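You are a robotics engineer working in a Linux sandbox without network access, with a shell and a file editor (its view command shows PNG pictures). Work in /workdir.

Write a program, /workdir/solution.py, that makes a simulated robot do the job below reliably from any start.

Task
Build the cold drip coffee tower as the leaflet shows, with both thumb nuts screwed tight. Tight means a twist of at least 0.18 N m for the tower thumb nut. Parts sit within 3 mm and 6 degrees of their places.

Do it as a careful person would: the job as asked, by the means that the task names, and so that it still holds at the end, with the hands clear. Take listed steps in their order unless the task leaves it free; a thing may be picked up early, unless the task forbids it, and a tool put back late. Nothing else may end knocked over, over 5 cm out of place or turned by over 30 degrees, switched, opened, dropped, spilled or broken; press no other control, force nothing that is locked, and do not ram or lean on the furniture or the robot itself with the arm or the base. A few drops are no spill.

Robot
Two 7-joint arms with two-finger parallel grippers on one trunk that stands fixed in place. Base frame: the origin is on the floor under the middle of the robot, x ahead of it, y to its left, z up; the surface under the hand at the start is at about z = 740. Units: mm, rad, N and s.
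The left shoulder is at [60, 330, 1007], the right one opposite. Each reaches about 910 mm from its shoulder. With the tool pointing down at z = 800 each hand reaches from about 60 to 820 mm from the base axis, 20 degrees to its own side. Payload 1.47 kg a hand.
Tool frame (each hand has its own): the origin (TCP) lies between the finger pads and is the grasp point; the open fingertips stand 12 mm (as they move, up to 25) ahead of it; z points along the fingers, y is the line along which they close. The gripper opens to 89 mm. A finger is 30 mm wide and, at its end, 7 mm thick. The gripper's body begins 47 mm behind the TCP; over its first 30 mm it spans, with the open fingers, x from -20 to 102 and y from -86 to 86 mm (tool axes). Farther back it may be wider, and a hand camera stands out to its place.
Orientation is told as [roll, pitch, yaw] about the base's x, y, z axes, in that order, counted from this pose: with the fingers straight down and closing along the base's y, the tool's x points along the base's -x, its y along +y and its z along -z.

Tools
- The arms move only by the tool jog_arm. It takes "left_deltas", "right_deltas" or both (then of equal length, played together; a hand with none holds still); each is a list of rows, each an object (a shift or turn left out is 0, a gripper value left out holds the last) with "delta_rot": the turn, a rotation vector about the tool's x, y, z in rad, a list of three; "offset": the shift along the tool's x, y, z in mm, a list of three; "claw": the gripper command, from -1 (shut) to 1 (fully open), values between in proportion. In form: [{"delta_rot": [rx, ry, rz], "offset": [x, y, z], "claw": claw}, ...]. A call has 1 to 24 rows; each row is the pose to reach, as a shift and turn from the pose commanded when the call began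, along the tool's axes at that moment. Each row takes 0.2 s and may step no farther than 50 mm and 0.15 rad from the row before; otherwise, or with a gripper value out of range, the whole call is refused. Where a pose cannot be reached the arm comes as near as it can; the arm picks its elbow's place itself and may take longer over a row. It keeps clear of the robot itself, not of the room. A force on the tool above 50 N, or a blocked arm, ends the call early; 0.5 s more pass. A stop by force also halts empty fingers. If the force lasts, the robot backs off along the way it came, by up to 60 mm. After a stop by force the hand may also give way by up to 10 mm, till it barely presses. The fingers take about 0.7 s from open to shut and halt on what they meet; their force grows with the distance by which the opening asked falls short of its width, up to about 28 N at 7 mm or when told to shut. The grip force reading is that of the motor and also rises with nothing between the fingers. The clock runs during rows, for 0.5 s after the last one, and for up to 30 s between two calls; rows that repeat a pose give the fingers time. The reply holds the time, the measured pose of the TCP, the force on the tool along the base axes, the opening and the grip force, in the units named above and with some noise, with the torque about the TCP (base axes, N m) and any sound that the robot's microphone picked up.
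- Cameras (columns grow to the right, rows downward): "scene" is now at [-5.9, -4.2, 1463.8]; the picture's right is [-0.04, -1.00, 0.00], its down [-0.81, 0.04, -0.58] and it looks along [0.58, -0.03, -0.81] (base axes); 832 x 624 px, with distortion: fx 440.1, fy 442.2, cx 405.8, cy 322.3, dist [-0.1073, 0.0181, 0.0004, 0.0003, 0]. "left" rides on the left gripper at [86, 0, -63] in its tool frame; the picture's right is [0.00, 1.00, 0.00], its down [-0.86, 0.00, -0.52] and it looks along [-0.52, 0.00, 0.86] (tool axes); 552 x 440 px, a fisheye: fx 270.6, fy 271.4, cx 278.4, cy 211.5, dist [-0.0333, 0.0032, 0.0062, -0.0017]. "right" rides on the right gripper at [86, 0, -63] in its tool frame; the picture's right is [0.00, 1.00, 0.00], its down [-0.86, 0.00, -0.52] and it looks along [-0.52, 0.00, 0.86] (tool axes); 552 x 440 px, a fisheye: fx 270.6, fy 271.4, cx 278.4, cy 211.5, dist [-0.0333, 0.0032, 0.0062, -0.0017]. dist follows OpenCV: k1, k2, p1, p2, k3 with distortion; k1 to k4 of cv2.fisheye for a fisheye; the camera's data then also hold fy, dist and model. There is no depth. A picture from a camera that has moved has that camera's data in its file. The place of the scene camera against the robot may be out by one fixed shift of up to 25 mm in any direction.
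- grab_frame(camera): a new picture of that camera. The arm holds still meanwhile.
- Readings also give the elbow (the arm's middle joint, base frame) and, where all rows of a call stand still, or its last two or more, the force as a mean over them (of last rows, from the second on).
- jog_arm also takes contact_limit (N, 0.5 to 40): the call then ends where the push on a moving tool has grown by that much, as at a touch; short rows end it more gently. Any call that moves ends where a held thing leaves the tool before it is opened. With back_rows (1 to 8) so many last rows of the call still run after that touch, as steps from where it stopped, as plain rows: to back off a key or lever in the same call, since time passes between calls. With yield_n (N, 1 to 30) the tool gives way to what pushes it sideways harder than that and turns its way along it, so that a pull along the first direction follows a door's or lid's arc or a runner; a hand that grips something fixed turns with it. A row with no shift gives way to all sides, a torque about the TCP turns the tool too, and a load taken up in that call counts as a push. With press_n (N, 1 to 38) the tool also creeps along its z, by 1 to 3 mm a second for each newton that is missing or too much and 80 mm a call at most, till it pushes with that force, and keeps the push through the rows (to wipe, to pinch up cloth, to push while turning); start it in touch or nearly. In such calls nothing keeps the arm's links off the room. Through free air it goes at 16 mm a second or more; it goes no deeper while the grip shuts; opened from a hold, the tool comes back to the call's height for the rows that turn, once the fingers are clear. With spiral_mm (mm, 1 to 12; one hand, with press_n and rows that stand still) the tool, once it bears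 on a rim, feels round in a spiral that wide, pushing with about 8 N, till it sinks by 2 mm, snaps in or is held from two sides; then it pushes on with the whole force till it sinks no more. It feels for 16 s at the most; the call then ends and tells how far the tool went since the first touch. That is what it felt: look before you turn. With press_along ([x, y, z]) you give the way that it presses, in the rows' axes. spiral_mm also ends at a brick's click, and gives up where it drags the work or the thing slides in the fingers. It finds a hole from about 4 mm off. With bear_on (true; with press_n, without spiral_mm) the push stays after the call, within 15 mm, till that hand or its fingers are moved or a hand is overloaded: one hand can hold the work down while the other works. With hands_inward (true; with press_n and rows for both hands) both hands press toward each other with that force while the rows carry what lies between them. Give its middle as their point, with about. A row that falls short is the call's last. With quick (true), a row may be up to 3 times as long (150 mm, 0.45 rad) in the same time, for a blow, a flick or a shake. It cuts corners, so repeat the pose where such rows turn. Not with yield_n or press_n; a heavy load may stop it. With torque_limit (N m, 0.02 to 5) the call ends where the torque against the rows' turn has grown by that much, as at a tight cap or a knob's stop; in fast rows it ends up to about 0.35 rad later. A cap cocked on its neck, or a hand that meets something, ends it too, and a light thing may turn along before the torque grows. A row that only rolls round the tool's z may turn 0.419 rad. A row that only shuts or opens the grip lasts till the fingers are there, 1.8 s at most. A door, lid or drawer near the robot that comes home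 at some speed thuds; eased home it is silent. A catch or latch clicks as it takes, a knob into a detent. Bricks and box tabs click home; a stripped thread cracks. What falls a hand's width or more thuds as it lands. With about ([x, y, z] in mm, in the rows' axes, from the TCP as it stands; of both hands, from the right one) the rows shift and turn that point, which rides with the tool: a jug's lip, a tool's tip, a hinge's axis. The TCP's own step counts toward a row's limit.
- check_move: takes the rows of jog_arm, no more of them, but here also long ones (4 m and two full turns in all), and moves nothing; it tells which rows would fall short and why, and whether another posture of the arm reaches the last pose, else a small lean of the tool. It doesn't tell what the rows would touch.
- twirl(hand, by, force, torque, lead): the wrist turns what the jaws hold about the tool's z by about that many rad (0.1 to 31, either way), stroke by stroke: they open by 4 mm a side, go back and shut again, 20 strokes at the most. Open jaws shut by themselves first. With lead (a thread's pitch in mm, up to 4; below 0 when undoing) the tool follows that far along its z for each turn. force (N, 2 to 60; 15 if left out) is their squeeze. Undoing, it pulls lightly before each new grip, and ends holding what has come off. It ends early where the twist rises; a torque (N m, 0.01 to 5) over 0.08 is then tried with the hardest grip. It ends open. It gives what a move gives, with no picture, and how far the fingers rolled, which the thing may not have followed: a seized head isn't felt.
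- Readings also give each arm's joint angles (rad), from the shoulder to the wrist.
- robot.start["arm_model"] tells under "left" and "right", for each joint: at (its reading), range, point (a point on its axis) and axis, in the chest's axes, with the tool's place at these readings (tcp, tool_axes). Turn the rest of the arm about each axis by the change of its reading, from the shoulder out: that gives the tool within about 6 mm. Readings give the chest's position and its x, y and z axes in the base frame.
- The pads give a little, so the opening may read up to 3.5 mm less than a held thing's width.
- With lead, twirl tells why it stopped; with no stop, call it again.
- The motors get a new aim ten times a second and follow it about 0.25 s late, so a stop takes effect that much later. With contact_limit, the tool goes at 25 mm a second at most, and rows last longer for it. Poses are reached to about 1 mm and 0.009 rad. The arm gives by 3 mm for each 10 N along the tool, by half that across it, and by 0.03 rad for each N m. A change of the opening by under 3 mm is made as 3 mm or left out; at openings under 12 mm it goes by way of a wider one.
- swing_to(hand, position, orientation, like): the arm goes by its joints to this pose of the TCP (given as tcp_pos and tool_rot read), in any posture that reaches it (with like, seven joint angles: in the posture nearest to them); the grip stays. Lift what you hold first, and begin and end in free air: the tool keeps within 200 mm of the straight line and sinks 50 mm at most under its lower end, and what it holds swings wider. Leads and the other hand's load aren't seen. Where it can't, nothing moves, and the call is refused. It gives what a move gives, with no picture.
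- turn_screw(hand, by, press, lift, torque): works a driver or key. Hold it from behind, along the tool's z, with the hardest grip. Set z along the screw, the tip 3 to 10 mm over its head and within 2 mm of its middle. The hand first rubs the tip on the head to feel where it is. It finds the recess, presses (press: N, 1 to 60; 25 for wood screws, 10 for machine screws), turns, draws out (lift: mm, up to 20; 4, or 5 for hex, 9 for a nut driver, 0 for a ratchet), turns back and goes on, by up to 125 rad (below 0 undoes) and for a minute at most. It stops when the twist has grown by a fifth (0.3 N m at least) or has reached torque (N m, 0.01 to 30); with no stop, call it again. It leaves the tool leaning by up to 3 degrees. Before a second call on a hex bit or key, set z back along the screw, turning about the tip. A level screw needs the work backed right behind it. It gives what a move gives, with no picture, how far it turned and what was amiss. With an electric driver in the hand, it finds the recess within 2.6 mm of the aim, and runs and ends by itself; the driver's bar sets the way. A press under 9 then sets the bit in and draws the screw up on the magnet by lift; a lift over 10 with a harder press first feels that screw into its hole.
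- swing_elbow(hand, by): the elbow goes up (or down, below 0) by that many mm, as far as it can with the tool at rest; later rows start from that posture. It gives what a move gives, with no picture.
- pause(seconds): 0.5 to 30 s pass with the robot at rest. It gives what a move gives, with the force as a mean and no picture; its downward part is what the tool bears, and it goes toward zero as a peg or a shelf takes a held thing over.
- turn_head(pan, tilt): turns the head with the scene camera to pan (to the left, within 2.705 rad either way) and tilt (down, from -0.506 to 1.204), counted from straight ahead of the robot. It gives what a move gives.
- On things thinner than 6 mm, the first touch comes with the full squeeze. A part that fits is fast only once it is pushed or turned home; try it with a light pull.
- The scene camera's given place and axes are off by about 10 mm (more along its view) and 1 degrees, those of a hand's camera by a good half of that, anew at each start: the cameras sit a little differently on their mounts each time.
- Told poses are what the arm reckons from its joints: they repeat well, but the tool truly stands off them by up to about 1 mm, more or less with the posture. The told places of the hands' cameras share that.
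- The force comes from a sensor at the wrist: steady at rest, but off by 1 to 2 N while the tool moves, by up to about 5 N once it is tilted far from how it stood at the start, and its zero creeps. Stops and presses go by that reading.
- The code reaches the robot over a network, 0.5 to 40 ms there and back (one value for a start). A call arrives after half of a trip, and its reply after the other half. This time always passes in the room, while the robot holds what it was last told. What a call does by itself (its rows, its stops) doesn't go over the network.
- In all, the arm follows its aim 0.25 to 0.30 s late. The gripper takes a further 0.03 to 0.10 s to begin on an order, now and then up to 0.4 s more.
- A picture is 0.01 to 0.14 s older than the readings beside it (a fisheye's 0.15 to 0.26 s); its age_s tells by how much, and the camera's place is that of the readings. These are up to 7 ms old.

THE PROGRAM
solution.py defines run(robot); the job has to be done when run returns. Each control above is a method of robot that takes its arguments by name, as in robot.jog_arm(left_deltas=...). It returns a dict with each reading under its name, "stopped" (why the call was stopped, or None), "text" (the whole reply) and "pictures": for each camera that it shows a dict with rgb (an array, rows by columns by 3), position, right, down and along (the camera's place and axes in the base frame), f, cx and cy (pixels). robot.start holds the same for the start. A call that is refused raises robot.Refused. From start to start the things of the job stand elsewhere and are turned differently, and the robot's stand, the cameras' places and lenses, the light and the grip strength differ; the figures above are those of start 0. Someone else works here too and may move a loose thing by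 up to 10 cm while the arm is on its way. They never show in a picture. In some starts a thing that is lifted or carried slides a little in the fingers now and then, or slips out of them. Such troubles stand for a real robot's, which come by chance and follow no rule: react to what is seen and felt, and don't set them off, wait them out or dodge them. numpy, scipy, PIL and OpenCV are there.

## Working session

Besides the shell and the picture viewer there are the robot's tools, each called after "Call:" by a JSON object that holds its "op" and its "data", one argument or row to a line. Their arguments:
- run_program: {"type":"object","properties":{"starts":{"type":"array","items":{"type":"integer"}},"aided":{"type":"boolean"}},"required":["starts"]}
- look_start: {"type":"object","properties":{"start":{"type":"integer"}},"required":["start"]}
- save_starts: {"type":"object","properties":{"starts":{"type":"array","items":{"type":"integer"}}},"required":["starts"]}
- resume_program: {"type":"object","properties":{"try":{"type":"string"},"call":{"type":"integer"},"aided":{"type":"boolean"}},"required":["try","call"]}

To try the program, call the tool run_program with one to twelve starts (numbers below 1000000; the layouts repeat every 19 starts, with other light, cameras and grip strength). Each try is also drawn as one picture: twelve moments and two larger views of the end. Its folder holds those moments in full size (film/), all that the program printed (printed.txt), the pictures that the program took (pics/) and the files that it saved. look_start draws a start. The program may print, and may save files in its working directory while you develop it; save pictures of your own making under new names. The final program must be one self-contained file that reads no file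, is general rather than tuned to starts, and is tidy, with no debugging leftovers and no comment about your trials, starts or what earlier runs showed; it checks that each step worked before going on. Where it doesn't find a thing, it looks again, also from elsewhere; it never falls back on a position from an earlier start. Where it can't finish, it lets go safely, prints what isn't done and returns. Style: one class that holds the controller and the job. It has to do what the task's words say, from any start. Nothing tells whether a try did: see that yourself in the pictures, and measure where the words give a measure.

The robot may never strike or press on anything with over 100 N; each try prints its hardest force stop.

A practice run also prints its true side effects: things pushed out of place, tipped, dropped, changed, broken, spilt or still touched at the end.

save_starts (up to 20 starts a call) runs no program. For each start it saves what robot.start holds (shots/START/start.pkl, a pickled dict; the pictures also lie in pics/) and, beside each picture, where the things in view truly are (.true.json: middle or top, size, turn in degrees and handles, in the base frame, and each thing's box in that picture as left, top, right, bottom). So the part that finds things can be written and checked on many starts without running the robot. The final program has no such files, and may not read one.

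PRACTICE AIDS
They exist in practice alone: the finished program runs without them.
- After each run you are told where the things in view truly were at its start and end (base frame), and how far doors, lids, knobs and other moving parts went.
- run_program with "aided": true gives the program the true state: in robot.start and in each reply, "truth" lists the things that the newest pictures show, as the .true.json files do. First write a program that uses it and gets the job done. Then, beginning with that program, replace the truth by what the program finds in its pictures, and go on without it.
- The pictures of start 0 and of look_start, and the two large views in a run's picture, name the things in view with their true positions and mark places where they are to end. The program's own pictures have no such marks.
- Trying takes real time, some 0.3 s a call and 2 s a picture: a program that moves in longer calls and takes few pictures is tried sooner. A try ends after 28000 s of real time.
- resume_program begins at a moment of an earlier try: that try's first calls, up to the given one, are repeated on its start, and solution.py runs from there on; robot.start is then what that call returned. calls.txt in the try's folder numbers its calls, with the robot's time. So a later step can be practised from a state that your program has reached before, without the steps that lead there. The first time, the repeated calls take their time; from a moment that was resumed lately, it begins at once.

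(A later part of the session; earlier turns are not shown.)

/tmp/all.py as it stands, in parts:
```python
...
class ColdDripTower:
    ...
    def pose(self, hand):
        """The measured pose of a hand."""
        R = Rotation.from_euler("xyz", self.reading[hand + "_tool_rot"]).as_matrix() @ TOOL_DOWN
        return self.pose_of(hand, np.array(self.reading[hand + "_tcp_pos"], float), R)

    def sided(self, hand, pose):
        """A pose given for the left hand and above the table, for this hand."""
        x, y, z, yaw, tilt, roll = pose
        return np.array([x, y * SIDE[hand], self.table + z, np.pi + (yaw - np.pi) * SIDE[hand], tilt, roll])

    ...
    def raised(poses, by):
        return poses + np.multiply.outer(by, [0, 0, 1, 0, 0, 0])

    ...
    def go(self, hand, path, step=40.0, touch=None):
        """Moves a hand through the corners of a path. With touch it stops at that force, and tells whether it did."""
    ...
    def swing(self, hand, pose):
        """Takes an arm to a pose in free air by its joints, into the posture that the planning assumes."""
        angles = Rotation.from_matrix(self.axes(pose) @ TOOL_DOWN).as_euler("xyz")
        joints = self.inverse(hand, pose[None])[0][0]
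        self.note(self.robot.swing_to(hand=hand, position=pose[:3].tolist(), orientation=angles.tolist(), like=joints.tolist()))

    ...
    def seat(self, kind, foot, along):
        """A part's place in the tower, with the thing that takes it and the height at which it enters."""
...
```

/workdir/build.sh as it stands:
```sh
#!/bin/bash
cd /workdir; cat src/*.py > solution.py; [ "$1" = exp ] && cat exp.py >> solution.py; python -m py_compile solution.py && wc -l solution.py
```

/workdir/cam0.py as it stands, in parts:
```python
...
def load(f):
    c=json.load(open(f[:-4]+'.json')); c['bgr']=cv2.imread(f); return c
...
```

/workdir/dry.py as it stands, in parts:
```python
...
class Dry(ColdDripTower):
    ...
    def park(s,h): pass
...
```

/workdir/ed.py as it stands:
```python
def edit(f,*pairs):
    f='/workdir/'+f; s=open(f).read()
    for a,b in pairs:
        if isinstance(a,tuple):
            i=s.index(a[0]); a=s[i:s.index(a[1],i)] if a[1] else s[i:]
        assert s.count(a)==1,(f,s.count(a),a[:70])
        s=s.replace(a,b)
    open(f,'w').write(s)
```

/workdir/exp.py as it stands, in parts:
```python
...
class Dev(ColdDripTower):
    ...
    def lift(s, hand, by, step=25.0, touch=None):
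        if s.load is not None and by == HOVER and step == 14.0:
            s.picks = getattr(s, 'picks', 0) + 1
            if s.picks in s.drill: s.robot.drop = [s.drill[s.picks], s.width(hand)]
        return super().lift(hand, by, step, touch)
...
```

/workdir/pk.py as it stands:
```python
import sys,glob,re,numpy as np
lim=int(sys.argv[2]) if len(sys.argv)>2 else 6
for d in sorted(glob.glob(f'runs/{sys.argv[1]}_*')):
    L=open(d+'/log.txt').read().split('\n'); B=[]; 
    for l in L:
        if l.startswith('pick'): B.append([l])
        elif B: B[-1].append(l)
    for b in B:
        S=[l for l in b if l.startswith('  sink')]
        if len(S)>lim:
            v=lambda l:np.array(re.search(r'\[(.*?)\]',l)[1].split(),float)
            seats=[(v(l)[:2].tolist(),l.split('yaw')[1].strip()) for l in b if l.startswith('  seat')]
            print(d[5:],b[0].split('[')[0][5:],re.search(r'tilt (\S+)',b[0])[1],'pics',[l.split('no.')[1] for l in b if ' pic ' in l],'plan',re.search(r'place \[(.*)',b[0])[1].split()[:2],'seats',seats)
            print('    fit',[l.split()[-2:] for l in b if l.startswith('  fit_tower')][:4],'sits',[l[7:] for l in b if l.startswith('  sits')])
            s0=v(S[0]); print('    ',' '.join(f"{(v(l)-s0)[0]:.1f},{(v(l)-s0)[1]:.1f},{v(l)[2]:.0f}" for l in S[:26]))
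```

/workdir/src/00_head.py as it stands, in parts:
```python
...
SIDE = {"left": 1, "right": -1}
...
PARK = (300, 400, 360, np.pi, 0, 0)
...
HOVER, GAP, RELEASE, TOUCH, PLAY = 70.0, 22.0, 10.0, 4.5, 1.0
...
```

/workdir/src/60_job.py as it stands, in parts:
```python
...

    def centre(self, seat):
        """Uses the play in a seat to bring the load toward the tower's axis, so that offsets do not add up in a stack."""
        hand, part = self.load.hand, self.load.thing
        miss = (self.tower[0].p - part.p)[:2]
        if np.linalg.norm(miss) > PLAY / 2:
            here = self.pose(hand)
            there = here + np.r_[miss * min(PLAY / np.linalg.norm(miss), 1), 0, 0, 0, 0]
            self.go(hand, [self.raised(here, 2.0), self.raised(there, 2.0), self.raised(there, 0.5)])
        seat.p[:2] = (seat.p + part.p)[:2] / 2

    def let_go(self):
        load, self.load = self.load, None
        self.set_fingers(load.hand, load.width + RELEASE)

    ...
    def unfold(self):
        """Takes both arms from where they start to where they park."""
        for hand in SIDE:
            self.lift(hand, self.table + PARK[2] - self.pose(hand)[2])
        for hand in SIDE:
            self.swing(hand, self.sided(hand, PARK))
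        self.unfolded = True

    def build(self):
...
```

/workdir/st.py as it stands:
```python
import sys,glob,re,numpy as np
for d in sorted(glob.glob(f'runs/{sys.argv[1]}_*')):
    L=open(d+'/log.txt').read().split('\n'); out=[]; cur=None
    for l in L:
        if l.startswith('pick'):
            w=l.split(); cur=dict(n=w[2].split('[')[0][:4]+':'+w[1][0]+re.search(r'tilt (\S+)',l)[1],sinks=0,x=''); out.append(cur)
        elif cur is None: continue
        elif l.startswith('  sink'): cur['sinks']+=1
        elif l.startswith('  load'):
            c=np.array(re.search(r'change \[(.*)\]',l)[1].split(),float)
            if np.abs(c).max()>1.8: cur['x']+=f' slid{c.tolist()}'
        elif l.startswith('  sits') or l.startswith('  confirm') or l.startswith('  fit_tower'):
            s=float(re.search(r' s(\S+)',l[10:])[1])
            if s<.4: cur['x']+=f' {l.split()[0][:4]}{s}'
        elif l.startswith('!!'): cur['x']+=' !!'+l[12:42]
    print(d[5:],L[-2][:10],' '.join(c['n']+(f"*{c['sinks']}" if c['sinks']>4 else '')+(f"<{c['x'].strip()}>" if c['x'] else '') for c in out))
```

```bash
cd /workdir && cat > /tmp/e.py <<'EOF'
from ed import edit
edit('src/60_job.py',
 (('    def centre(self, seat):','    def let_go(self):'),
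'''    def centre(self, seat):
        """Uses the play in a seat to bring the load toward the tower's axis, so that offsets do not add up in a stack."""
        def within_play(offset):
            return offset[:2] * PLAY / max(np.linalg.norm(offset[:2]), PLAY)

        hand, part, here = self.load.hand, self.load.thing, self.pose(self.load.hand)
        there = here + np.r_[within_play(self.tower[0].p - part.p), 0, 0, 0, 0]
        if np.linalg.norm(there - here) > PLAY / 2:
            self.go(hand, [self.raised(here, 2.0), self.raised(there, 2.0), self.raised(there, 0.5)])
        seat.p[:2] += within_play(part.p - seat.p)

'''),
 ('''where they park."""
        for hand in SIDE:
            self.lift(hand, self.table + PARK[2]''','''where they park."""
        self.unfolded = True
        for hand in SIDE:
            self.lift(hand, self.table + PARK[2]'''),
 ('''            self.swing(hand, self.sided(hand, PARK))
        self.unfolded = True
''','''            self.swing(hand, self.sided(hand, PARK))
'''))
EOF
PYTHONPATH=. python /tmp/e.py && ./build.sh exp; cat dry.py | head -60
```

```text
1985 solution.py
from dev import *
class Dry(ColdDripTower):
    def pick(s,p):
        p.part.p,p.part.R=p.stance.p,p.stance.R; s.load=Record(hand=p.hand,thing=p.part,p=p.grasp.p,R=p.grasp.R,width=p.grasp.width)
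        if s.tilt(p.part)>5 or p.place[2]<850 and p.part.kind not in('beaker','funnel','post') or abs(p.grasp.tilt)>.5 and p.part.kind!='post': s.say(f"{p.part.kind}(t{s.tilt(p.part):.0f} {np.degrees(p.pick[4]):.0f}>{np.degrees(p.place[4]):.0f})")
    def say(s,x): s.out.append(x)
    def insert(s,p,seat): pass
    def let_go(s): s.load=None
    def tighten(s,p): return True
    def draw_back(s,*a): pass
    def sits(s,*a): return 1
    def park(s,h): pass
    def set_down(s,spots):
        spot=list(spots)[0]; part=s.load.thing; part.p,part.R=spot.p.copy(),spot.R.copy(); s.load=None; s.last=part; s.say(f"down{s.tilt(spot):.0f}")
    def survey(s,*a):
        t=getattr(s,'last',None)
        if t is not None and t not in s.things:
            a=s.tilt(t); r=s.rest_pose(t.kind,0 if a<80 or t.kind in('funnel','spreader') and a<100 else 180 if a>170 else 83 if t.kind=='basket' else 90,np.arctan2(t.R[1,2],t.R[0,2])); r.p+=np.r_[s.middle(t)[:2],s.table]; s.things.append(r); s.last=None
    def drag_base(s):
        for pull in s.pulls()[:12]:
            if s.plan_pull(pull) and all(s.relocate(t,keep_off=pull.swept) for t in pull.blockers): break
        else: raise Trouble('no pull')
        e=pull.swept[-1]; s.tower[0].p,s.tower[0].R=e.p,e.R; s.say('drag')
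    def rake(s,plate):
        p=s.plan_rake(plate)
        if p: plate.p=plate.p+(p.end-p.start)[:3]*.85; s.say('rake')
        return bool(p)
def dry(T):
    T.__class__=Dry; T.out=[]
    try:
        for k,f,a in [(k,f,a) for k,f,P in STEPS for a in P][len(T.tower)-1:]: T.install(k,f,a)
        T.say('OK')
    except Trouble as e: T.say(f'FAIL {e}')
    return ' '.join(T.out)
D={int(d.split('start')[-1]):d for r in ('019','021','020','022') for d in glob.glob(f'runs/{r}_*')}; D[8]='runs/020_start8'
if __name__=='__main__':
  for n in map(int,sys.argv[1:]):
    T=state(D[n]); t=time.process_time()
    if np.ndim(T.top)!=2 or T.top.shape!=(3,3): T.top=np.array([[0,1.,-640],[-1,0,250],[0,-1,-700]])
    print(n,dry(T),f'{time.process_time()-t:.0f}s',flush=True)
```

Call:
{"op": "run_program", "data": {
  "starts": [21,22,23,24,26,27,29,38,44,47,53,56],
  "aided": true
}}

```text
start 21: the program ran to its end; ended at 1439 s after 576 calls; force stops 0; side effects: none; picture: runs/024_start21/film.png
truly, at the start (base frame, mm): drip tower base middle [592.0, -201.0, 842.0], turned 15.0 degrees; coffee beaker middle [533.0, 249.0, 767.0], turned 127.0 degrees; beaker funnel middle [463.0, 82.0, 747.0], turned -123.0 degrees; amber filter cup middle [433.0, -154.0, 761.0], turned -27.0 degrees; mesh basket middle [383.0, -632.0, 758.0], turned -53.0 degrees; spreader lid middle [372.0, -389.0, 748.0], turned 63.0 degrees; brass drip nozzle middle [546.0, -578.0, 756.0], turned -150.0 degrees; blue water flask middle [692.0, -444.0, 771.0], turned 156.0 degrees; wooden flask lid middle [531.0, -465.0, 775.0], turned -71.0 degrees; tower post middle [716.0, 34.0, 777.0], turned 160.0 degrees; tower post middle [711.0, 160.0, 777.0], turned 33.0 degrees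; tower post middle [545.0, 77.0, 787.0], turned 71.0 degrees; tower post middle [473.0, 148.0, 777.0], turned -166.0 degrees; tower plate middle [556.0, 92.0, 745.0], turned -88.0 degrees; tower plate middle [653.0, -443.0, 745.0], turned -105.0 degrees; tower thumb nut middle [406.0, 320.0, 747.0], turned -100.0 degrees
truly, at the end (base frame, mm): drip tower base middle [592.0, -201.0, 842.0], turned 15.0 degrees; coffee beaker middle [592.0, -201.0, 783.0], turned 136.0 degrees; beaker funnel middle [592.0, -201.0, 812.0], turned -118.0 degrees; amber filter cup middle [593.0, -200.0, 860.0], turned -22.0 degrees; mesh basket middle [593.0, -201.0, 872.0], turned -49.0 degrees; spreader lid middle [593.0, -201.0, 893.0], turned 71.0 degrees; brass drip nozzle middle [593.0, -201.0, 930.0], turned -147.0 degrees; blue water flask middle [593.0, -200.0, 966.0], turned 151.0 degrees; wooden flask lid middle [592.0, -200.0, 1004.0], turned -66.0 degrees; tower post middle [528.0, -218.0, 884.0], turned 158.0 degrees; tower post middle [656.0, -183.0, 884.0], turned 26.0 degrees; tower post middle [529.0, -218.0, 799.0], turned 130.0 degrees; tower post middle [656.0, -184.0, 799.0], turned 164.0 degrees; tower plate middle [593.0, -200.0, 842.0], turned -165.0 degrees; tower plate middle [592.0, -200.0, 927.0], turned 15.0 degrees; tower thumb nut middle [656.0, -183.0, 939.0], turned -118.0 degrees
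bea fun pos pos pla Setback: the rack is no longer where it was
pla cup bas spr pos pos pla nut nut Setback: the nut slipped out of the fingers
nut noz fla lid The tower is built and both nuts are tight.

start 22: the program ran to its end; ended at 1336 s after 530 calls; force stops 0; side effects: none; picture: runs/024_start22/film.png
truly, at the start (base frame, mm): drip tower base middle [749.0, 30.0, 842.0], turned 0.0 degrees; coffee beaker middle [428.0, 260.0, 767.0], turned 5.0 degrees; beaker funnel middle [394.0, 371.0, 747.0], turned 0.0 degrees; amber filter cup middle [404.0, -80.0, 761.0], turned -9.0 degrees; mesh basket middle [385.0, -388.0, 758.0], turned 167.0 degrees; spreader lid middle [505.0, -510.0, 748.0], turned 78.0 degrees; brass drip nozzle middle [463.0, 5.0, 756.0], turned 15.0 degrees; blue water flask middle [614.0, -245.0, 771.0], turned 94.0 degrees; wooden flask lid middle [528.0, -400.0, 775.0], turned -80.0 degrees; tower post middle [549.0, 396.0, 777.0], turned -97.0 degrees; tower post middle [525.0, 86.0, 777.0], turned -54.0 degrees; tower post middle [583.0, 143.0, 777.0], turned -24.0 degrees; tower post middle [368.0, 167.0, 777.0], turned -85.0 degrees; tower plate middle [529.0, 193.0, 745.0], turned -90.0 degrees; tower plate middle [591.0, -125.0, 745.0], turned -167.0 degrees; tower thumb nut middle [366.0, 88.0, 747.0], turned 170.0 degrees
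truly, at the end (base frame, mm): drip tower base middle [560.0, -2.0, 842.0], turned 10.0 degrees; coffee beaker middle [560.0, -2.0, 783.0], turned 4.0 degrees; beaker funnel middle [560.0, -2.0, 812.0], turned -2.0 degrees; amber filter cup middle [560.0, -1.0, 860.0], turned -11.0 degrees; mesh basket middle [560.0, -1.0, 872.0], turned 165.0 degrees; spreader lid middle [559.0, -1.0, 893.0], turned 76.0 degrees; brass drip nozzle middle [561.0, -1.0, 930.0], turned 15.0 degrees; blue water flask middle [561.0, -1.0, 966.0], turned 92.0 degrees; wooden flask lid middle [561.0, -1.0, 1004.0], turned -82.0 degrees; tower post middle [495.0, -12.0, 799.0], turned -65.0 degrees; tower post middle [626.0, 9.0, 884.0], turned -45.0 degrees; tower post middle [495.0, -13.0, 884.0], turned -26.0 degrees; tower post middle [625.0, 9.0, 799.0], turned 4.0 degrees; tower plate middle [561.0, -2.0, 927.0], turned 9.0 degrees; tower plate middle [561.0, -1.0, 842.0], turned -171.0 degrees; tower thumb nut middle [625.0, 9.0, 939.0], turned 152.0 degrees
bea fun pos pos pla cup bas spr pos pos pla nut nut noz fla lid The tower is built and both nuts are tight.

start 23: the program ran to its end; ended at 1283 s after 492 calls; force stops 0; side effects: none; picture: runs/024_start23/film.png
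truly, at the start (base frame, mm): drip tower base middle [510.0, 4.0, 842.0], turned -90.0 degrees; coffee beaker middle [353.0, 40.0, 767.0], turned 147.0 degrees; beaker funnel middle [461.0, 403.0, 747.0], turned 84.0 degrees; amber filter cup middle [617.0, 17.0, 761.0], turned -85.0 degrees; mesh basket middle [392.0, -84.0, 758.0], turned -20.0 degrees; spreader lid middle [350.0, -367.0, 748.0], turned 138.0 degrees; brass drip nozzle middle [412.0, -445.0, 756.0], turned 23.0 degrees; blue water flask middle [364.0, -259.0, 771.0], turned -37.0 degrees; wooden flask lid middle [495.0, -331.0, 775.0], turned -76.0 degrees; tower post middle [586.0, 284.0, 750.0], turned -89.0 degrees; tower post middle [433.0, 202.0, 777.0], turned 38.0 degrees; tower post middle [431.0, 27.0, 777.0], turned -46.0 degrees; tower post middle [594.0, 72.0, 777.0], turned -131.0 degrees; tower plate middle [520.0, 249.0, 745.0], turned -78.0 degrees; tower plate middle [596.0, -282.0, 745.0], turned 81.0 degrees; tower thumb nut middle [326.0, 241.0, 747.0], turned 31.0 degrees
truly, at the end (base frame, mm): drip tower base middle [510.0, 5.0, 842.0], turned -89.0 degrees; coffee beaker middle [511.0, 5.0, 783.0], turned 148.0 degrees; beaker funnel middle [510.0, 5.0, 812.0], turned 85.0 degrees; amber filter cup middle [510.0, 4.0, 860.0], turned -95.0 degrees; mesh basket middle [511.0, 5.0, 872.0], turned -19.0 degrees; spreader lid middle [510.0, 5.0, 893.0], turned 138.0 degrees; brass drip nozzle middle [511.0, 5.0, 930.0], turned 22.0 degrees; blue water flask middle [510.0, 5.0, 966.0], turned -36.0 degrees; wooden flask lid middle [510.0, 4.0, 1004.0], turned -76.0 degrees; tower post middle [510.0, 70.0, 884.0], turned -75.0 degrees; tower post middle [512.0, -62.0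, 799.0], turned -55.0 degrees; tower post middle [512.0, -62.0, 884.0], turned -52.0 degrees; tower post middle [510.0, 70.0, 799.0], turned -143.0 degrees; tower plate middle [511.0, 4.0, 842.0], turned -89.0 degrees; tower plate middle [511.0, 5.0, 927.0], turned 91.0 degrees; tower thumb nut middle [511.0, -61.0, 939.0], turned 16.0 degrees
bea fun pos pos pla Setback: the plate slipped out of the fingers
pla cup bas spr pos pos pla nut nut noz fla lid The tower is built and both nuts are tight.

start 24: the program ran to its end; ended at 1425 s after 564 calls; force stops 0; side effects: none; picture: runs/024_start24/film.png
truly, at the start (base frame, mm): drip tower base middle [685.0, 16.0, 842.0], turned -128.0 degrees; coffee beaker middle [558.0, 214.0, 767.0], turned 50.0 degrees; beaker funnel middle [537.0, 67.0, 747.0], turned -86.0 degrees; amber filter cup middle [483.0, -471.0, 761.0], turned 83.0 degrees; mesh basket middle [459.0, -180.0, 758.0], turned -176.0 degrees; spreader lid middle [465.0, -345.0, 748.0], turned 81.0 degrees; brass drip nozzle middle [507.0, -22.0, 756.0], turned 128.0 degrees; blue water flask middle [672.0, -272.0, 781.0], turned -168.0 degrees; wooden flask lid middle [555.0, -332.0, 775.0], turned -89.0 degrees; tower post middle [395.0, 318.0, 777.0], turned 164.0 degrees; tower post middle [754.0, 190.0, 777.0], turned 16.0 degrees; tower post middle [649.0, 201.0, 750.0], turned 93.0 degrees; tower post middle [532.0, 479.0, 787.0], turned 144.0 degrees; tower plate middle [520.0, 458.0, 745.0], turned 79.0 degrees; tower plate middle [675.0, -343.0, 745.0], turned -88.0 degrees; tower thumb nut middle [483.0, 234.0, 747.0], turned 84.0 degrees
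truly, at the end (base frame, mm): drip tower base middle [569.0, -54.0, 842.0], turned -148.0 degrees; coffee beaker middle [568.0, -55.0, 783.0], turned 48.0 degrees; beaker funnel middle [567.0, -55.0, 812.0], turned -83.0 degrees; amber filter cup middle [569.0, -54.0, 860.0], turned 80.0 degrees; mesh basket middle [568.0, -53.0, 872.0], turned -177.0 degrees; spreader lid middle [568.0, -54.0, 893.0], turned 79.0 degrees; brass drip nozzle middle [570.0, -55.0, 930.0], turned 129.0 degrees; blue water flask middle [570.0, -55.0, 966.0], turned -170.0 degrees; wooden flask lid middle [569.0, -54.0, 1004.0], turned -90.0 degrees; tower post middle [624.0, -19.0, 799.0], turned -118.0 degrees; tower post middle [513.0, -89.0, 884.0], turned 11.0 degrees; tower post middle [625.0, -20.0, 884.0], turned 20.0 degrees; tower post middle [513.0, -89.0, 799.0], turned -173.0 degrees; tower plate middle [569.0, -53.0, 842.0], turned 32.0 degrees; tower plate middle [569.0, -55.0, 927.0], turned -148.0 degrees; tower thumb nut middle [513.0, -89.0, 939.0], turned 69.0 degrees
bea fun pos pos pla cup bas spr pos pos pla nut nut noz fla lid The tower is built and both nuts are tight.

start 26: the program ran to its end; ended at 1386 s after 550 calls; force stops 0; side effects: none; picture: runs/024_start26/film.png
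truly, at the start (base frame, mm): drip tower base middle [458.0, 27.0, 842.0], turned -99.0 degrees; coffee beaker middle [305.0, 355.0, 767.0], turned 129.0 degrees; beaker funnel middle [327.0, 265.0, 747.0], turned -20.0 degrees; amber filter cup middle [298.0, 68.0, 761.0], turned -49.0 degrees; mesh basket middle [308.0, -156.0, 758.0], turned -65.0 degrees; spreader lid middle [286.0, -401.0, 748.0], turned -119.0 degrees; brass drip nozzle middle [327.0, -8.0, 756.0], turned 93.0 degrees; blue water flask middle [292.0, -273.0, 771.0], turned -153.0 degrees; wooden flask lid middle [418.0, -361.0, 775.0], turned -95.0 degrees; tower post middle [569.0, 408.0, 777.0], turned 149.0 degrees; tower post middle [489.0, 328.0, 777.0], turned -177.0 degrees; tower post middle [499.0, 270.0, 777.0], turned -153.0 degrees; tower post middle [325.0, 454.0, 777.0], turned -99.0 degrees; tower plate middle [416.0, 255.0, 745.0], turned -97.0 degrees; tower plate middle [676.0, 94.0, 745.0], turned 0.0 degrees; tower thumb nut middle [641.0, 301.0, 747.0], turned -89.0 degrees
truly, at the end (base frame, mm): drip tower base middle [458.0, 26.0, 842.0], turned -98.0 degrees; coffee beaker middle [458.0, 25.0, 783.0], turned 133.0 degrees; beaker funnel middle [458.0, 25.0, 812.0], turned -17.0 degrees; amber filter cup middle [459.0, 25.0, 860.0], turned -45.0 degrees; mesh basket middle [459.0, 26.0, 872.0], turned -65.0 degrees; spreader lid middle [458.0, 25.0, 893.0], turned -117.0 degrees; brass drip nozzle middle [458.0, 26.0, 930.0], turned 95.0 degrees; blue water flask middle [458.0, 25.0, 966.0], turned -150.0 degrees; wooden flask lid middle [458.0, 25.0, 1004.0], turned -93.0 degrees; tower post middle [468.0, 91.0, 884.0], turned 25.0 degrees; tower post middle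 [467.0, 92.0, 799.0], turned -175.0 degrees; tower post middle [448.0, -39.0, 884.0], turned -157.0 degrees; tower post middle [449.0, -40.0, 799.0], turned -104.0 degrees; tower plate middle [458.0, 25.0, 842.0], turned -99.0 degrees; tower plate middle [458.0, 27.0, 927.0], turned -99.0 degrees; tower thumb nut middle [448.0, -39.0, 939.0], turned -106.0 degrees
bea fun pos pos pla cup bas spr pos pos Setback: the post slipped out of the fingers
pos pla nut Setback: the fingers missed the nut
nut nut noz fla lid The tower is built and both nuts are tight.

start 27: the program ran to its end; ended at 1262 s after 480 calls; force stops 0; side effects: none; picture: runs/024_start27/film.png
truly, at the start (base frame, mm): drip tower base middle [641.0, 102.0, 842.0], turned 89.0 degrees; coffee beaker middle [429.0, 435.0, 767.0], turned 45.0 degrees; beaker funnel middle [395.0, 146.0, 747.0], turned -81.0 degrees; amber filter cup middle [499.0, 75.0, 761.0], turned 79.0 degrees; mesh basket middle [360.0, -235.0, 758.0], turned -21.0 degrees; spreader lid middle [456.0, -419.0, 748.0], turned 96.0 degrees; brass drip nozzle middle [600.0, -358.0, 756.0], turned -126.0 degrees; blue water flask middle [557.0, -209.0, 770.0], turned -131.0 degrees; wooden flask lid middle [456.0, -273.0, 775.0], turned -107.0 degrees; tower post middle [384.0, 297.0, 777.0], turned -149.0 degrees; tower post middle [343.0, 210.0, 777.0], turned 127.0 degrees; tower post middle [581.0, 278.0, 777.0], turned 102.0 degrees; tower post middle [392.0, 75.0, 777.0], turned -21.0 degrees; tower plate middle [501.0, 214.0, 745.0], turned -74.0 degrees; tower plate middle [616.0, -154.0, 745.0], turned 82.0 degrees; tower thumb nut middle [733.0, 301.0, 747.0], turned -100.0 degrees
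truly, at the end (base frame, mm): drip tower base middle [642.0, 101.0, 842.0], turned 88.0 degrees; coffee beaker middle [641.0, 101.0, 783.0], turned 43.0 degrees; beaker funnel middle [641.0, 102.0, 812.0], turned -83.0 degrees; amber filter cup middle [642.0, 102.0, 860.0], turned 77.0 degrees; mesh basket middle [642.0, 102.0, 872.0], turned -23.0 degrees; spreader lid middle [641.0, 102.0, 893.0], turned 95.0 degrees; brass drip nozzle middle [642.0, 100.0, 930.0], turned -127.0 degrees; blue water flask middle [642.0, 101.0, 966.0], turned -114.0 degrees; wooden flask lid middle [642.0, 102.0, 1004.0], turned -110.0 degrees; tower post middle [644.0, 168.0, 799.0], turned -69.0 degrees; tower post middle [644.0, 167.0, 884.0], turned 124.0 degrees; tower post middle [640.0, 36.0, 884.0], turned 100.0 degrees; tower post middle [639.0, 36.0, 799.0], turned -105.0 degrees; tower plate middle [642.0, 101.0, 842.0], turned -92.0 degrees; tower plate middle [642.0, 100.0, 927.0], turned 88.0 degrees; tower thumb nut middle [639.0, 35.0, 939.0], turned -122.0 degrees
bea fun pos pos pla cup bas spr pos pos pla nut nut noz Setback: the flask is no longer where it was
noz fla lid The tower is built and both nuts are tight.

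start 29: the program ran to its end; ended at 1594 s after 649 calls; force stops 0; side effects: none; picture: runs/024_start29/film.png
truly, at the start (base frame, mm): drip tower base middle [633.0, -48.0, 842.0], turned 168.0 degrees; coffee beaker middle [385.0, 363.0, 767.0], turned 162.0 degrees; beaker funnel middle [427.0, -77.0, 747.0], turned 171.0 degrees; amber filter cup middle [394.0, -306.0, 761.0], turned -48.0 degrees; mesh basket middle [605.0, -399.0, 758.0], turned -108.0 degrees; spreader lid middle [486.0, -447.0, 748.0], turned 95.0 degrees; brass drip nozzle middle [438.0, -460.0, 756.0], turned 171.0 degrees; blue water flask middle [680.0, -202.0, 781.0], turned 63.0 degrees; wooden flask lid middle [522.0, -329.0, 775.0], turned -75.0 degrees; tower post middle [537.0, 445.0, 777.0], turned 104.0 degrees; tower post middle [486.0, 172.0, 787.0], turned 30.0 degrees; tower post middle [437.0, 114.0, 787.0], turned 97.0 degrees; tower post middle [720.0, 235.0, 777.0], turned 0.0 degrees; tower plate middle [462.0, 176.0, 745.0], turned -110.0 degrees; tower plate middle [681.0, -231.0, 745.0], turned -64.0 degrees; tower thumb nut middle [437.0, 298.0, 747.0], turned -14.0 degrees
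truly, at the end (base frame, mm): drip tower base middle [580.0, -36.0, 842.0], turned 168.0 degrees; coffee beaker middle [580.0, -35.0, 783.0], turned 167.0 degrees; beaker funnel middle [580.0, -34.0, 812.0], turned 160.0 degrees; amber filter cup middle [579.0, -36.0, 860.0], turned -49.0 degrees; spreader lid middle [579.0, -37.0, 893.0], turned 93.0 degrees; brass drip nozzle middle [580.0, -35.0, 930.0], turned 171.0 degrees; blue water flask middle [580.0, -35.0, 966.0], turned 62.0 degrees; wooden flask lid middle [581.0, -35.0, 1004.0], turned -76.0 degrees; tower post middle [515.0, -22.0, 884.0], turned 105.0 degrees; tower post middle [645.0, -50.0, 799.0], turned 126.0 degrees; tower post middle [515.0, -22.0, 799.0], turned 20.0 degrees; tower post middle [645.0, -49.0, 884.0], turned -26.0 degrees; tower plate middle [579.0, -36.0, 842.0], turned 168.0 degrees; tower plate middle [580.0, -35.0, 927.0], turned -12.0 degrees; tower thumb nut middle [515.0, -22.0, 939.0], turned -33.0 degrees; tower thumb nut middle [644.0, -49.0, 939.0], turned 105.0 degrees
bea fun pos pos pla Setback: the plate slipped out of the fingers
pla Setback: the plate slipped out of the fingers
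pla Setback: the plate has slid too far to be set in
pla cup bas spr pos pos pla nut nut noz fla lid The tower is built and both nuts are tight.

start 38: the program ran to its end; ended at 1132 s after 440 calls; force stops 0; side effects: none; picture: runs/024_start38/film.png
truly, at the start (base frame, mm): drip tower base middle [509.0, -47.0, 842.0], turned -96.0 degrees; coffee beaker middle [523.0, 457.0, 767.0], turned 58.0 degrees; beaker funnel middle [371.0, 109.0, 747.0], turned 177.0 degrees; amber filter cup middle [351.0, -115.0, 761.0], turned -4.0 degrees; mesh basket middle [400.0, -218.0, 758.0], turned 19.0 degrees; spreader lid middle [419.0, -505.0, 748.0], turned 18.0 degrees; brass drip nozzle middle [564.0, -383.0, 756.0], turned -107.0 degrees; blue water flask middle [398.0, -326.0, 771.0], turned 105.0 degrees; wooden flask lid middle [482.0, -361.0, 775.0], turned -90.0 degrees; tower post middle [443.0, 124.0, 777.0], turned -5.0 degrees; tower post middle [307.0, 191.0, 777.0], turned -175.0 degrees; tower post middle [692.0, 254.0, 777.0], turned 36.0 degrees; tower post middle [432.0, 235.0, 787.0], turned 7.0 degrees; tower plate middle [437.0, 270.0, 745.0], turned -94.0 degrees; tower plate middle [658.0, -241.0, 745.0], turned -81.0 degrees; tower thumb nut middle [661.0, 111.0, 747.0], turned -5.0 degrees
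truly, at the end (base frame, mm): drip tower base middle [510.0, -48.0, 842.0], turned -95.0 degrees; coffee beaker middle [509.0, -47.0, 783.0], turned 54.0 degrees; beaker funnel middle [509.0, -47.0, 812.0], turned 173.0 degrees; amber filter cup middle [510.0, -46.0, 860.0], turned 1.0 degrees; mesh basket middle [511.0, -47.0, 872.0], turned 15.0 degrees; spreader lid middle [511.0, -47.0, 893.0], turned 13.0 degrees; brass drip nozzle middle [510.0, -47.0, 930.0], turned -111.0 degrees; blue water flask middle [510.0, -47.0, 966.0], turned 100.0 degrees; wooden flask lid middle [511.0, -48.0, 1004.0], turned -96.0 degrees; tower post middle [516.0, 18.0, 799.0], turned 56.0 degrees; tower post middle [504.0, -113.0, 884.0], turned -180.0 degrees; tower post middle [516.0, 18.0, 884.0], turned 31.0 degrees; tower post middle [504.0, -113.0, 799.0], turned 71.0 degrees; tower plate middle [510.0, -47.0, 927.0], turned -96.0 degrees; tower plate middle [510.0, -47.0, 842.0], turned -95.0 degrees; tower thumb nut middle [504.0, -113.0, 939.0], turned -16.0 degrees
bea fun pos pos pla cup bas spr pos pos pla nut nut noz fla lid The tower is built and both nuts are tight.

start 44: the program ran to its end; ended at 1528 s after 597 calls; force stops 0; side effects: none; picture: runs/024_start44/film.png
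truly, at the start (base frame, mm): drip tower base middle [579.0, -117.0, 842.0], turned 0.0 degrees; coffee beaker middle [772.0, -67.0, 767.0], turned -39.0 degrees; beaker funnel middle [542.0, 100.0, 747.0], turned 137.0 degrees; amber filter cup middle [607.0, -224.0, 761.0], turned -36.0 degrees; mesh basket middle [658.0, -314.0, 758.0], turned 6.0 degrees; spreader lid middle [525.0, -335.0, 748.0], turned 3.0 degrees; brass drip nozzle middle [471.0, -552.0, 756.0], turned -31.0 degrees; blue water flask middle [717.0, -427.0, 781.0], turned 74.0 degrees; wooden flask lid middle [611.0, -528.0, 775.0], turned -92.0 degrees; tower post middle [488.0, 71.0, 777.0], turned 87.0 degrees; tower post middle [691.0, 256.0, 777.0], turned 28.0 degrees; tower post middle [499.0, -3.0, 777.0], turned 43.0 degrees; tower post middle [502.0, 200.0, 777.0], turned -130.0 degrees; tower plate middle [635.0, 42.0, 745.0], turned -97.0 degrees; tower plate middle [706.0, -461.0, 745.0], turned -83.0 degrees; tower thumb nut middle [559.0, 203.0, 747.0], turned 151.0 degrees
truly, at the end (base frame, mm): drip tower base middle [579.0, -116.0, 842.0], turned 0.0 degrees; coffee beaker middle [579.0, -116.0, 783.0], turned -111.0 degrees; beaker funnel middle [579.0, -116.0, 812.0], turned 137.0 degrees; amber filter cup middle [580.0, -115.0, 860.0], turned -36.0 degrees; mesh basket middle [580.0, -116.0, 872.0], turned 7.0 degrees; spreader lid middle [580.0, -116.0, 893.0], turned 3.0 degrees; brass drip nozzle middle [580.0, -116.0, 930.0], turned -38.0 degrees; blue water flask middle [579.0, -116.0, 966.0], turned 74.0 degrees; wooden flask lid middle [580.0, -115.0, 1004.0], turned -92.0 degrees; tower post middle [645.0, -116.0, 799.0], turned 85.0 degrees; tower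 post middle [513.0, -116.0, 799.0], turned 39.0 degrees; tower post middle [513.0, -116.0, 884.0], turned -132.0 degrees; tower plate middle [580.0, -115.0, 842.0], turned 180.0 degrees; tower plate middle [580.0, -116.0, 927.0], turned 0.0 degrees; tower thumb nut middle [513.0, -116.0, 939.0], turned 134.0 degrees; tower thumb nut middle [645.0, -116.0, 939.0], turned 45.0 degrees
bea Setback: the beaker is no longer where it was
bea Setback: the beaker slipped out of the fingers
bea fun pos pos pla cup bas spr pos pos pla nut nut noz fla lid The tower is built and both nuts are tight.

start 47: the program ran to its end; ended at 1241 s after 468 calls; force stops 0; side effects: none; picture: runs/024_start47/film.png
truly, at the start (base frame, mm): drip tower base middle [439.0, -158.0, 842.0], turned 34.0 degrees; coffee beaker middle [571.0, 357.0, 767.0], turned -81.0 degrees; beaker funnel middle [450.0, 323.0, 747.0], turned 95.0 degrees; amber filter cup middle [641.0, -117.0, 761.0], turned -33.0 degrees; mesh basket middle [599.0, -491.0, 758.0], turned 79.0 degrees; spreader lid middle [351.0, -536.0, 748.0], turned 162.0 degrees; brass drip nozzle middle [617.0, -6.0, 756.0], turned -135.0 degrees; blue water flask middle [345.0, -325.0, 771.0], turned 171.0 degrees; wooden flask lid middle [490.0, -438.0, 775.0], turned -90.0 degrees; tower post middle [456.0, 24.0, 777.0], turned -149.0 degrees; tower post middle [639.0, 179.0, 777.0], turned 6.0 degrees; tower post middle [611.0, 49.0, 777.0], turned -40.0 degrees; tower post middle [443.0, 142.0, 760.0], turned -54.0 degrees; tower plate middle [468.0, 163.0, 745.0], turned -99.0 degrees; tower plate middle [591.0, -323.0, 745.0], turned 91.0 degrees; tower thumb nut middle [659.0, 251.0, 747.0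], turned -37.0 degrees
truly, at the end (base frame, mm): drip tower base middle [439.0, -154.0, 842.0], turned 31.0 degrees; coffee beaker middle [439.0, -155.0, 783.0], turned -84.0 degrees; beaker funnel middle [439.0, -156.0, 812.0], turned 96.0 degrees; amber filter cup middle [439.0, -154.0, 860.0], turned -31.0 degrees; mesh basket middle [438.0, -154.0, 872.0], turned 82.0 degrees; spreader lid middle [438.0, -155.0, 893.0], turned 159.0 degrees; brass drip nozzle middle [439.0, -155.0, 930.0], turned -139.0 degrees; blue water flask middle [439.0, -154.0, 966.0], turned 168.0 degrees; wooden flask lid middle [438.0, -154.0, 1004.0], turned -92.0 degrees; tower post middle [383.0, -189.0, 799.0], turned -169.0 degrees; tower post middle [383.0, -189.0, 884.0], turned 4.0 degrees; tower post middle [496.0, -120.0, 799.0], turned 3.0 degrees; tower post middle [496.0, -121.0, 884.0], turned -60.0 degrees; tower plate middle [440.0, -155.0, 927.0], turned -149.0 degrees; tower plate middle [439.0, -154.0, 842.0], turned 32.0 degrees; tower thumb nut middle [383.0, -189.0, 939.0], turned -58.0 degrees
bea fun pos Setback: the post slipped out of the fingers
pos pos pla cup bas spr pos pos pla nut nut noz fla lid The tower is built and both nuts are tight.

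start 53: the program ran to its end; ended at 1454 s after 560 calls; force stops 0; side effects: none; picture: runs/024_start53/film.png
truly, at the start (base frame, mm): drip tower base middle [712.0, 57.0, 842.0], turned -178.0 degrees; coffee beaker middle [496.0, 212.0, 767.0], turned 170.0 degrees; beaker funnel middle [457.0, 487.0, 747.0], turned -72.0 degrees; amber filter cup middle [549.0, 43.0, 761.0], turned -94.0 degrees; mesh basket middle [413.0, 30.0, 758.0], turned -83.0 degrees; spreader lid middle [473.0, -395.0, 748.0], turned 152.0 degrees; brass drip nozzle middle [481.0, -21.0, 756.0], turned -8.0 degrees; blue water flask middle [609.0, -413.0, 771.0], turned 170.0 degrees; wooden flask lid middle [520.0, -255.0, 775.0], turned -96.0 degrees; tower post middle [556.0, 458.0, 777.0], turned 163.0 degrees; tower post middle [794.0, 152.0, 777.0], turned 58.0 degrees; tower post middle [510.0, 393.0, 777.0], turned 84.0 degrees; tower post middle [611.0, 271.0, 760.0], turned 168.0 degrees; tower plate middle [600.0, 235.0, 745.0], turned -98.0 degrees; tower plate middle [666.0, -116.0, 745.0], turned 104.0 degrees; tower thumb nut middle [573.0, 362.0, 747.0], turned 170.0 degrees
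truly, at the end (base frame, mm): drip tower base middle [577.0, 59.0, 842.0], turned -178.0 degrees; coffee beaker middle [578.0, 59.0, 783.0], turned 172.0 degrees; beaker funnel middle [577.0, 60.0, 812.0], turned -70.0 degrees; amber filter cup middle [577.0, 59.0, 860.0], turned -91.0 degrees; mesh basket middle [577.0, 60.0, 872.0], turned -82.0 degrees; spreader lid middle [577.0, 60.0, 893.0], turned 155.0 degrees; brass drip nozzle middle [579.0, 58.0, 930.0], turned -7.0 degrees; blue water flask middle [579.0, 58.0, 966.0], turned 171.0 degrees; wooden flask lid middle [579.0, 59.0, 1004.0], turned -95.0 degrees; tower post middle [511.0, 57.0, 799.0], turned 177.0 degrees; tower post middle [512.0, 56.0, 884.0], turned 49.0 degrees; tower post middle [643.0, 61.0, 799.0], turned 150.0 degrees; tower post middle [643.0, 62.0, 884.0], turned -176.0 degrees; tower plate middle [578.0, 58.0, 927.0], turned -178.0 degrees; tower plate middle [577.0, 59.0, 842.0], turned -178.0 degrees; tower thumb nut middle [511.0, 57.0, 939.0], turned 167.0 degrees
bea fun pos pos pla Setback: the fingers missed the plate
pla cup bas spr pos pos pla nut nut noz fla lid The tower is built and both nuts are tight.

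start 56: the program ran to its end; ended at 1724 s after 698 calls; force stops 0; side effects: none; picture: runs/024_start56/film.png
truly, at the start (base frame, mm): drip tower base middle [636.0, -18.0, 842.0], turned -87.0 degrees; coffee beaker middle [608.0, 233.0, 767.0], turned -31.0 degrees; beaker funnel middle [527.0, -27.0, 747.0], turned -142.0 degrees; amber filter cup middle [504.0, -118.0, 761.0], turned 142.0 degrees; mesh basket middle [462.0, -283.0, 758.0], turned -26.0 degrees; spreader lid middle [572.0, -518.0, 748.0], turned -105.0 degrees; brass drip nozzle middle [809.0, -120.0, 766.0], turned -89.0 degrees; blue water flask middle [731.0, -262.0, 781.0], turned -86.0 degrees; wooden flask lid middle [591.0, -379.0, 775.0], turned -75.0 degrees; tower post middle [469.0, 249.0, 777.0], turned -32.0 degrees; tower post middle [485.0, 203.0, 777.0], turned -10.0 degrees; tower post middle [546.0, 16.0, 777.0], turned -176.0 degrees; tower post middle [692.0, 386.0, 777.0], turned -112.0 degrees; tower plate middle [791.0, -87.0, 745.0], turned -93.0 degrees; tower plate middle [713.0, -344.0, 745.0], turned -115.0 degrees; tower thumb nut middle [594.0, 119.0, 747.0], turned 36.0 degrees
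truly, at the end (base frame, mm): drip tower base middle [647.0, -22.0, 842.0], turned -78.0 degrees; coffee beaker middle [647.0, -22.0, 783.0], turned -19.0 degrees; beaker funnel middle [648.0, -21.0, 812.0], turned -129.0 degrees; amber filter cup middle [648.0, -22.0, 860.0], turned 155.0 degrees; mesh basket middle [649.0, -21.0, 872.0], turned -14.0 degrees; spreader lid middle [649.0, -21.0, 893.0], turned -125.0 degrees; brass drip nozzle middle [647.0, -22.0, 930.0], turned -97.0 degrees; blue water flask middle [647.0, -22.0, 966.0], turned -86.0 degrees; wooden flask lid middle [647.0, -23.0, 1004.0], turned -75.0 degrees; tower post middle [634.0, 43.0, 799.0], turned 58.0 degrees; tower post middle [661.0, -86.0, 799.0], turned -133.0 degrees; tower post middle [661.0, -86.0, 884.0], turned -178.0 degrees; tower post middle [634.0, 43.0, 884.0], turned -111.0 degrees; tower plate middle [647.0, -21.0, 927.0], turned -78.0 degrees; tower plate middle [648.0, -21.0, 842.0], turned -78.0 degrees; tower thumb nut middle [634.0, 43.0, 939.0], turned 19.0 degrees
bea fun Setback: the cup is no longer where it was
fun pos pos pla cup bas spr Setback: the tower is no longer where it was
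spr pos pos pla Setback: the plate is no longer where it was
pla Setback: no plate can be taken to its seat
pla nut nut noz fla lid The tower is built and both nuts are tight.
```

```bash
cd /workdir && cp solution.py good_024.py && python st.py 024 && python pk.py 024 6 | cut -c1-330
```

```text
024_start21 real 3387  beak:r24*5 funn:r0 post:l35 post:r35 plat:r0<!!the rack is no longer where it> plat:r0<slid[1.3, 0.4, 4.2]> cup:r0*6 bask:r0 spre:r0 post:r-12 post:r-24 plat:r0*18 nut:r0 nut:l0 nut:r0<!!the nut slipped out of the fin sits0.12> nut:r0 nozz:r0 flas:r-35 lid:r0<!! is built and both nuts are ti>
024_start22 real 2829  nozz:l0<fit_0.26> beak:l0 funn:l0 post:l35 post:l35 plat:r0 cup:l0 bask:r0 spre:r0 post:l0<conf0.38> post:l12 plat:l0 nut:r0 nut:l0 nozz:l0 flas:r0 lid:r0<!! is built and both nuts are ti>
024_start23 real 2959  beak:l0 funn:l0 post:l35 post:l35 plat:r0<!!the plate slipped out of the f sits0.13> plat:l0*8 cup:l0*5 bask:l0 spre:r0 post:r0 post:r35 plat:r0 nut:r0*6 nut:l0 nozz:r0 flas:l0 lid:r0<!! is built and both nuts are ti>
024_start24 real 3180  nozz:l0 funn:l0 beak:l0 funn:l0 post:l35 post:l35 plat:l0*16 cup:r0*6 bask:l0 spre:r0 post:l12 post:r35 flas:r0 plat:r0 nut:l0 nut:r0*6 nozz:l0 flas:r0 lid:r0<!! is built and both nuts are ti>
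024_start26 real 3191  beak:l0 funn:l0 post:l35 post:l35 plat:l0*16 cup:l0 bask:l0<slid[-1.6, 0.3, 4.5]> spre:r0 post:l0 post:l0<!!the post slipped out of the fi sits0.08> post:l35<slid[-0.7, 0.4, 2.3]> plat:l0*8 nut:r0<!!the fingers missed the nut sits0.13> nut:l0 nut:r0 nozz:l0 flas:r0 lid:r0<conf0.39 !! is built and both nuts are ti>
024_start27 real 2826  beak:l0 funn:l0 post:l35 post:l35 plat:l0 cup:l0 bask:l0 spre:r12 post:l12 post:l0 plat:l0 nut:l0 nut:l12 nut:l0 nozz:r-12<!!the flask is no longer where i> nozz:r-12 flas:r-24 lid:l12<!! is built and both nuts are ti>
024_start29 real 3283  beak:l0*5 funn:l0 post:l35 post:l35 plat:r0<!!the plate slipped out of the f sits0.08> plat:r0<!!the plate slipped out of the f sits0.11> plat:r0<slid[1.1, -0.5, 6.0] !!the plate has slid too far to> plat:l0 cup:r0 bask:r0 spre:r0 post:l-12 post:l0 flas:r0 plat:r0 nut:r0 nut:l0 nozz:r0 flas:r0 lid:r0<!! is built and both nuts are ti>
024_start38 real 2530  beak:l0*5 funn:l0 post:l35<slid[-1.3, 0.7, 2.5]> post:l35 plat:r0*10 cup:l0 bask:l0 spre:r0 post:l0 post:l0 plat:l0 nut:l0<fit_0.38 fit_0.38> nut:r0 nozz:r0 flas:r0 lid:r0<!! is built and both nuts are ti>
024_start44 real 3204  beak:r24<conf0.03 conf0.03 !!the beaker is no longer where  sits0.12> beak:r0<!!the beaker slipped out of the  sits0.15> beak:l50 beak:l0 funn:l0 post:r35 post:r35 plat:r0 cup:r0 bask:r0 spre:r0 post:r0 post:l-24 flas:r0 plat:r0 nut:l0 nut:l0 nut:r0 nozz:r0 flas:r0 lid:r0<!! is built and both nuts are ti>
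024_start47 real 2875  beak:l0 funn:l0 post:r35<!!the post slipped out of the fi sits0.09> post:r35 post:r35 plat:r0 cup:r0 bask:r0 spre:r0 post:l0 post:l24 plat:l0 nut:l0 nut:r0 nozz:l0 flas:r0 lid:r0<!! is built and both nuts are ti>
024_start53 real 3225  nozz:l0 cup:l0 beak:l0 funn:l0 post:l35 post:l35 plat:r0<!!the fingers missed the plate sits0.12> plat:r0 cup:l0 bask:l0 spre:r0 post:l-12 post:l24 plat:l0 nut:l0 nut:l0*5 nozz:l0 flas:r0<slid[-0.5, -0.2, -2.0]> lid:r12<!! is built and both nuts are ti>
024_start56 real 3525  beak:l0 funn:l0<!!the cup is no longer where it> funn:l0 post:l35 post:l35 nozz:r24 flas:r0 plat:r0 cup:l0 bask:r0 spre:r0<fit_0.15 !!the tower is no longer where i fit_0.32> spre:r0 post:r12 post:l0<conf0.0 conf0.0 !!the plate is no longer where i sits0.1> nut:l35<!!no plate can be taken to its s sits0.11 conf0.0> plat:r12 nut:r0 nut:l0 nozz:r0 flas:r12 lid:r12<!! is built and both nuts are ti>
024_start21 right plate 0 pics ['80', '81', '82', '83', '84', '85'] plan ['641.64', '-187.36'] seats [([592.8, -200.6], '0.267'), ([592.8, -200.7], '0.267')]
    fit [['s0.57', 'n1487'], ['s0.58', 'n1740']] sits ['plate[ 593.5 -201.1  922.3]t0.3 s0.76 n165']
     0.0,0.0,933 0.0,0.0,933 0.9,-0.4,933 0.3,-0.5,932 0.0,0.0,932 0.3,0.2,933 -0.5,0.0,933 -0.3,0.1,933 0.8,0.1,933 0.9,0.0,932 0.7,-0.1,933 0.5,0.5,933 -0.1,1.3,934 -0.7,0.8,932 -0.4,0.3,934 -0.8,-0.1,933 -0.8,-0.6,932 0.4,-1.1,923
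024_start23 left plate 0 pics ['52', '53', '54', '55', '56', '57'] plan ['511.07', '-11.07'] seats [([511.4, 4.8], '1.578'), ([511.3, 4.8], '1.577')]
    fit [['s0.65', 'n982'], ['s0.64', 'n1111']] sits ['plate[510.5   3.5 838.6]t1.1 s0.53 n131']
     0.0,0.0,932 -0.1,0.2,931 0.3,0.5,932 0.0,-0.4,932 0.0,0.3,932 -0.6,0.4,914 -0.7,-0.4,844 -0.6,-0.3,836
024_start24 left plate 0 pics ['58', '59', '60', '61', '62'] plan ['581.88', '-47.33'] seats [([569.8, -54.9], '0.545'), ([569.7, -55.0], '0.546')]
    fit [['s0.71', 'n571'], ['s0.67', 'n703']] sits ['plate[570.8 -54.1 838.9]t0.9 s0.63 n127']
     0.0,0.0,931 -0.1,0.0,931 0.3,0.4,932 0.5,0.3,933 0.1,0.4,932 -0.2,0.0,930 -0.1,-0.2,932 -0.1,-0.2,932 0.6,-0.6,933 0.8,-0.5,933 0.3,0.9,933 0.1,0.9,932 -0.2,1.2,929 0.0,1.3,846 -0.1,1.3,839 -0.1,1.3,837
024_start26 left plate 0 pics ['35', '36', '37', '38', '39', '40'] plan ['455.49', '11.78'] seats [([457.7, 26.0], '1.422'), ([457.7, 26.0], '1.423')]
    fit [['s0.62', 'n974'], ['s0.62', 'n1107']] sits ['plate[457.8  25.2 837.2]t0.9 s0.60 n133']
     0.0,0.0,931 -0.1,0.3,931 0.2,0.3,931 0.0,0.6,931 0.2,0.1,932 -0.5,-0.1,931 -0.7,0.0,932 0.5,0.0,932 0.1,-0.1,932 0.3,0.5,932 0.7,0.4,932 0.7,0.9,932 -1.0,1.2,931 -0.9,0.8,913 -1.2,0.5,844 -0.6,0.0,836
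024_start26 left plate 0 pics ['80', '81', '82', '83', '84', '85'] plan ['461.53', '55.91'] seats [([456.9, 26.6], '1.410'), ([456.9, 26.6], '1.409')]
    fit [['s0.49', 'n850'], ['s0.49', 'n851']] sits ['plate[457.3  27.  921.1]t0.2 s0.83 n134']
     0.0,0.0,931 0.3,0.2,930 0.2,0.3,931 0.4,0.5,932 -0.1,0.3,929 0.2,0.3,929 0.1,-0.2,929 0.3,1.1,922
024_start38 right plate 0 pics ['35', '36', '37', '38', '39', '40'] plan ['509.97', '-32.08'] seats [([507.6, -45.5], '1.470'), ([507.6, -45.6], '1.470')]
    fit [['s0.69', 'n1008'], ['s0.71', 'n1155']] sits ['plate[507.8 -45.5 837. ]t0.0 s0.77 n137']
     0.0,0.0,933 0.1,0.0,933 0.2,-0.1,932 0.1,0.0,933 -0.2,0.0,933 0.0,0.1,933 -0.3,0.0,933 -0.3,-0.2,914 -0.2,-0.2,844 0.0,-0.1,838
```

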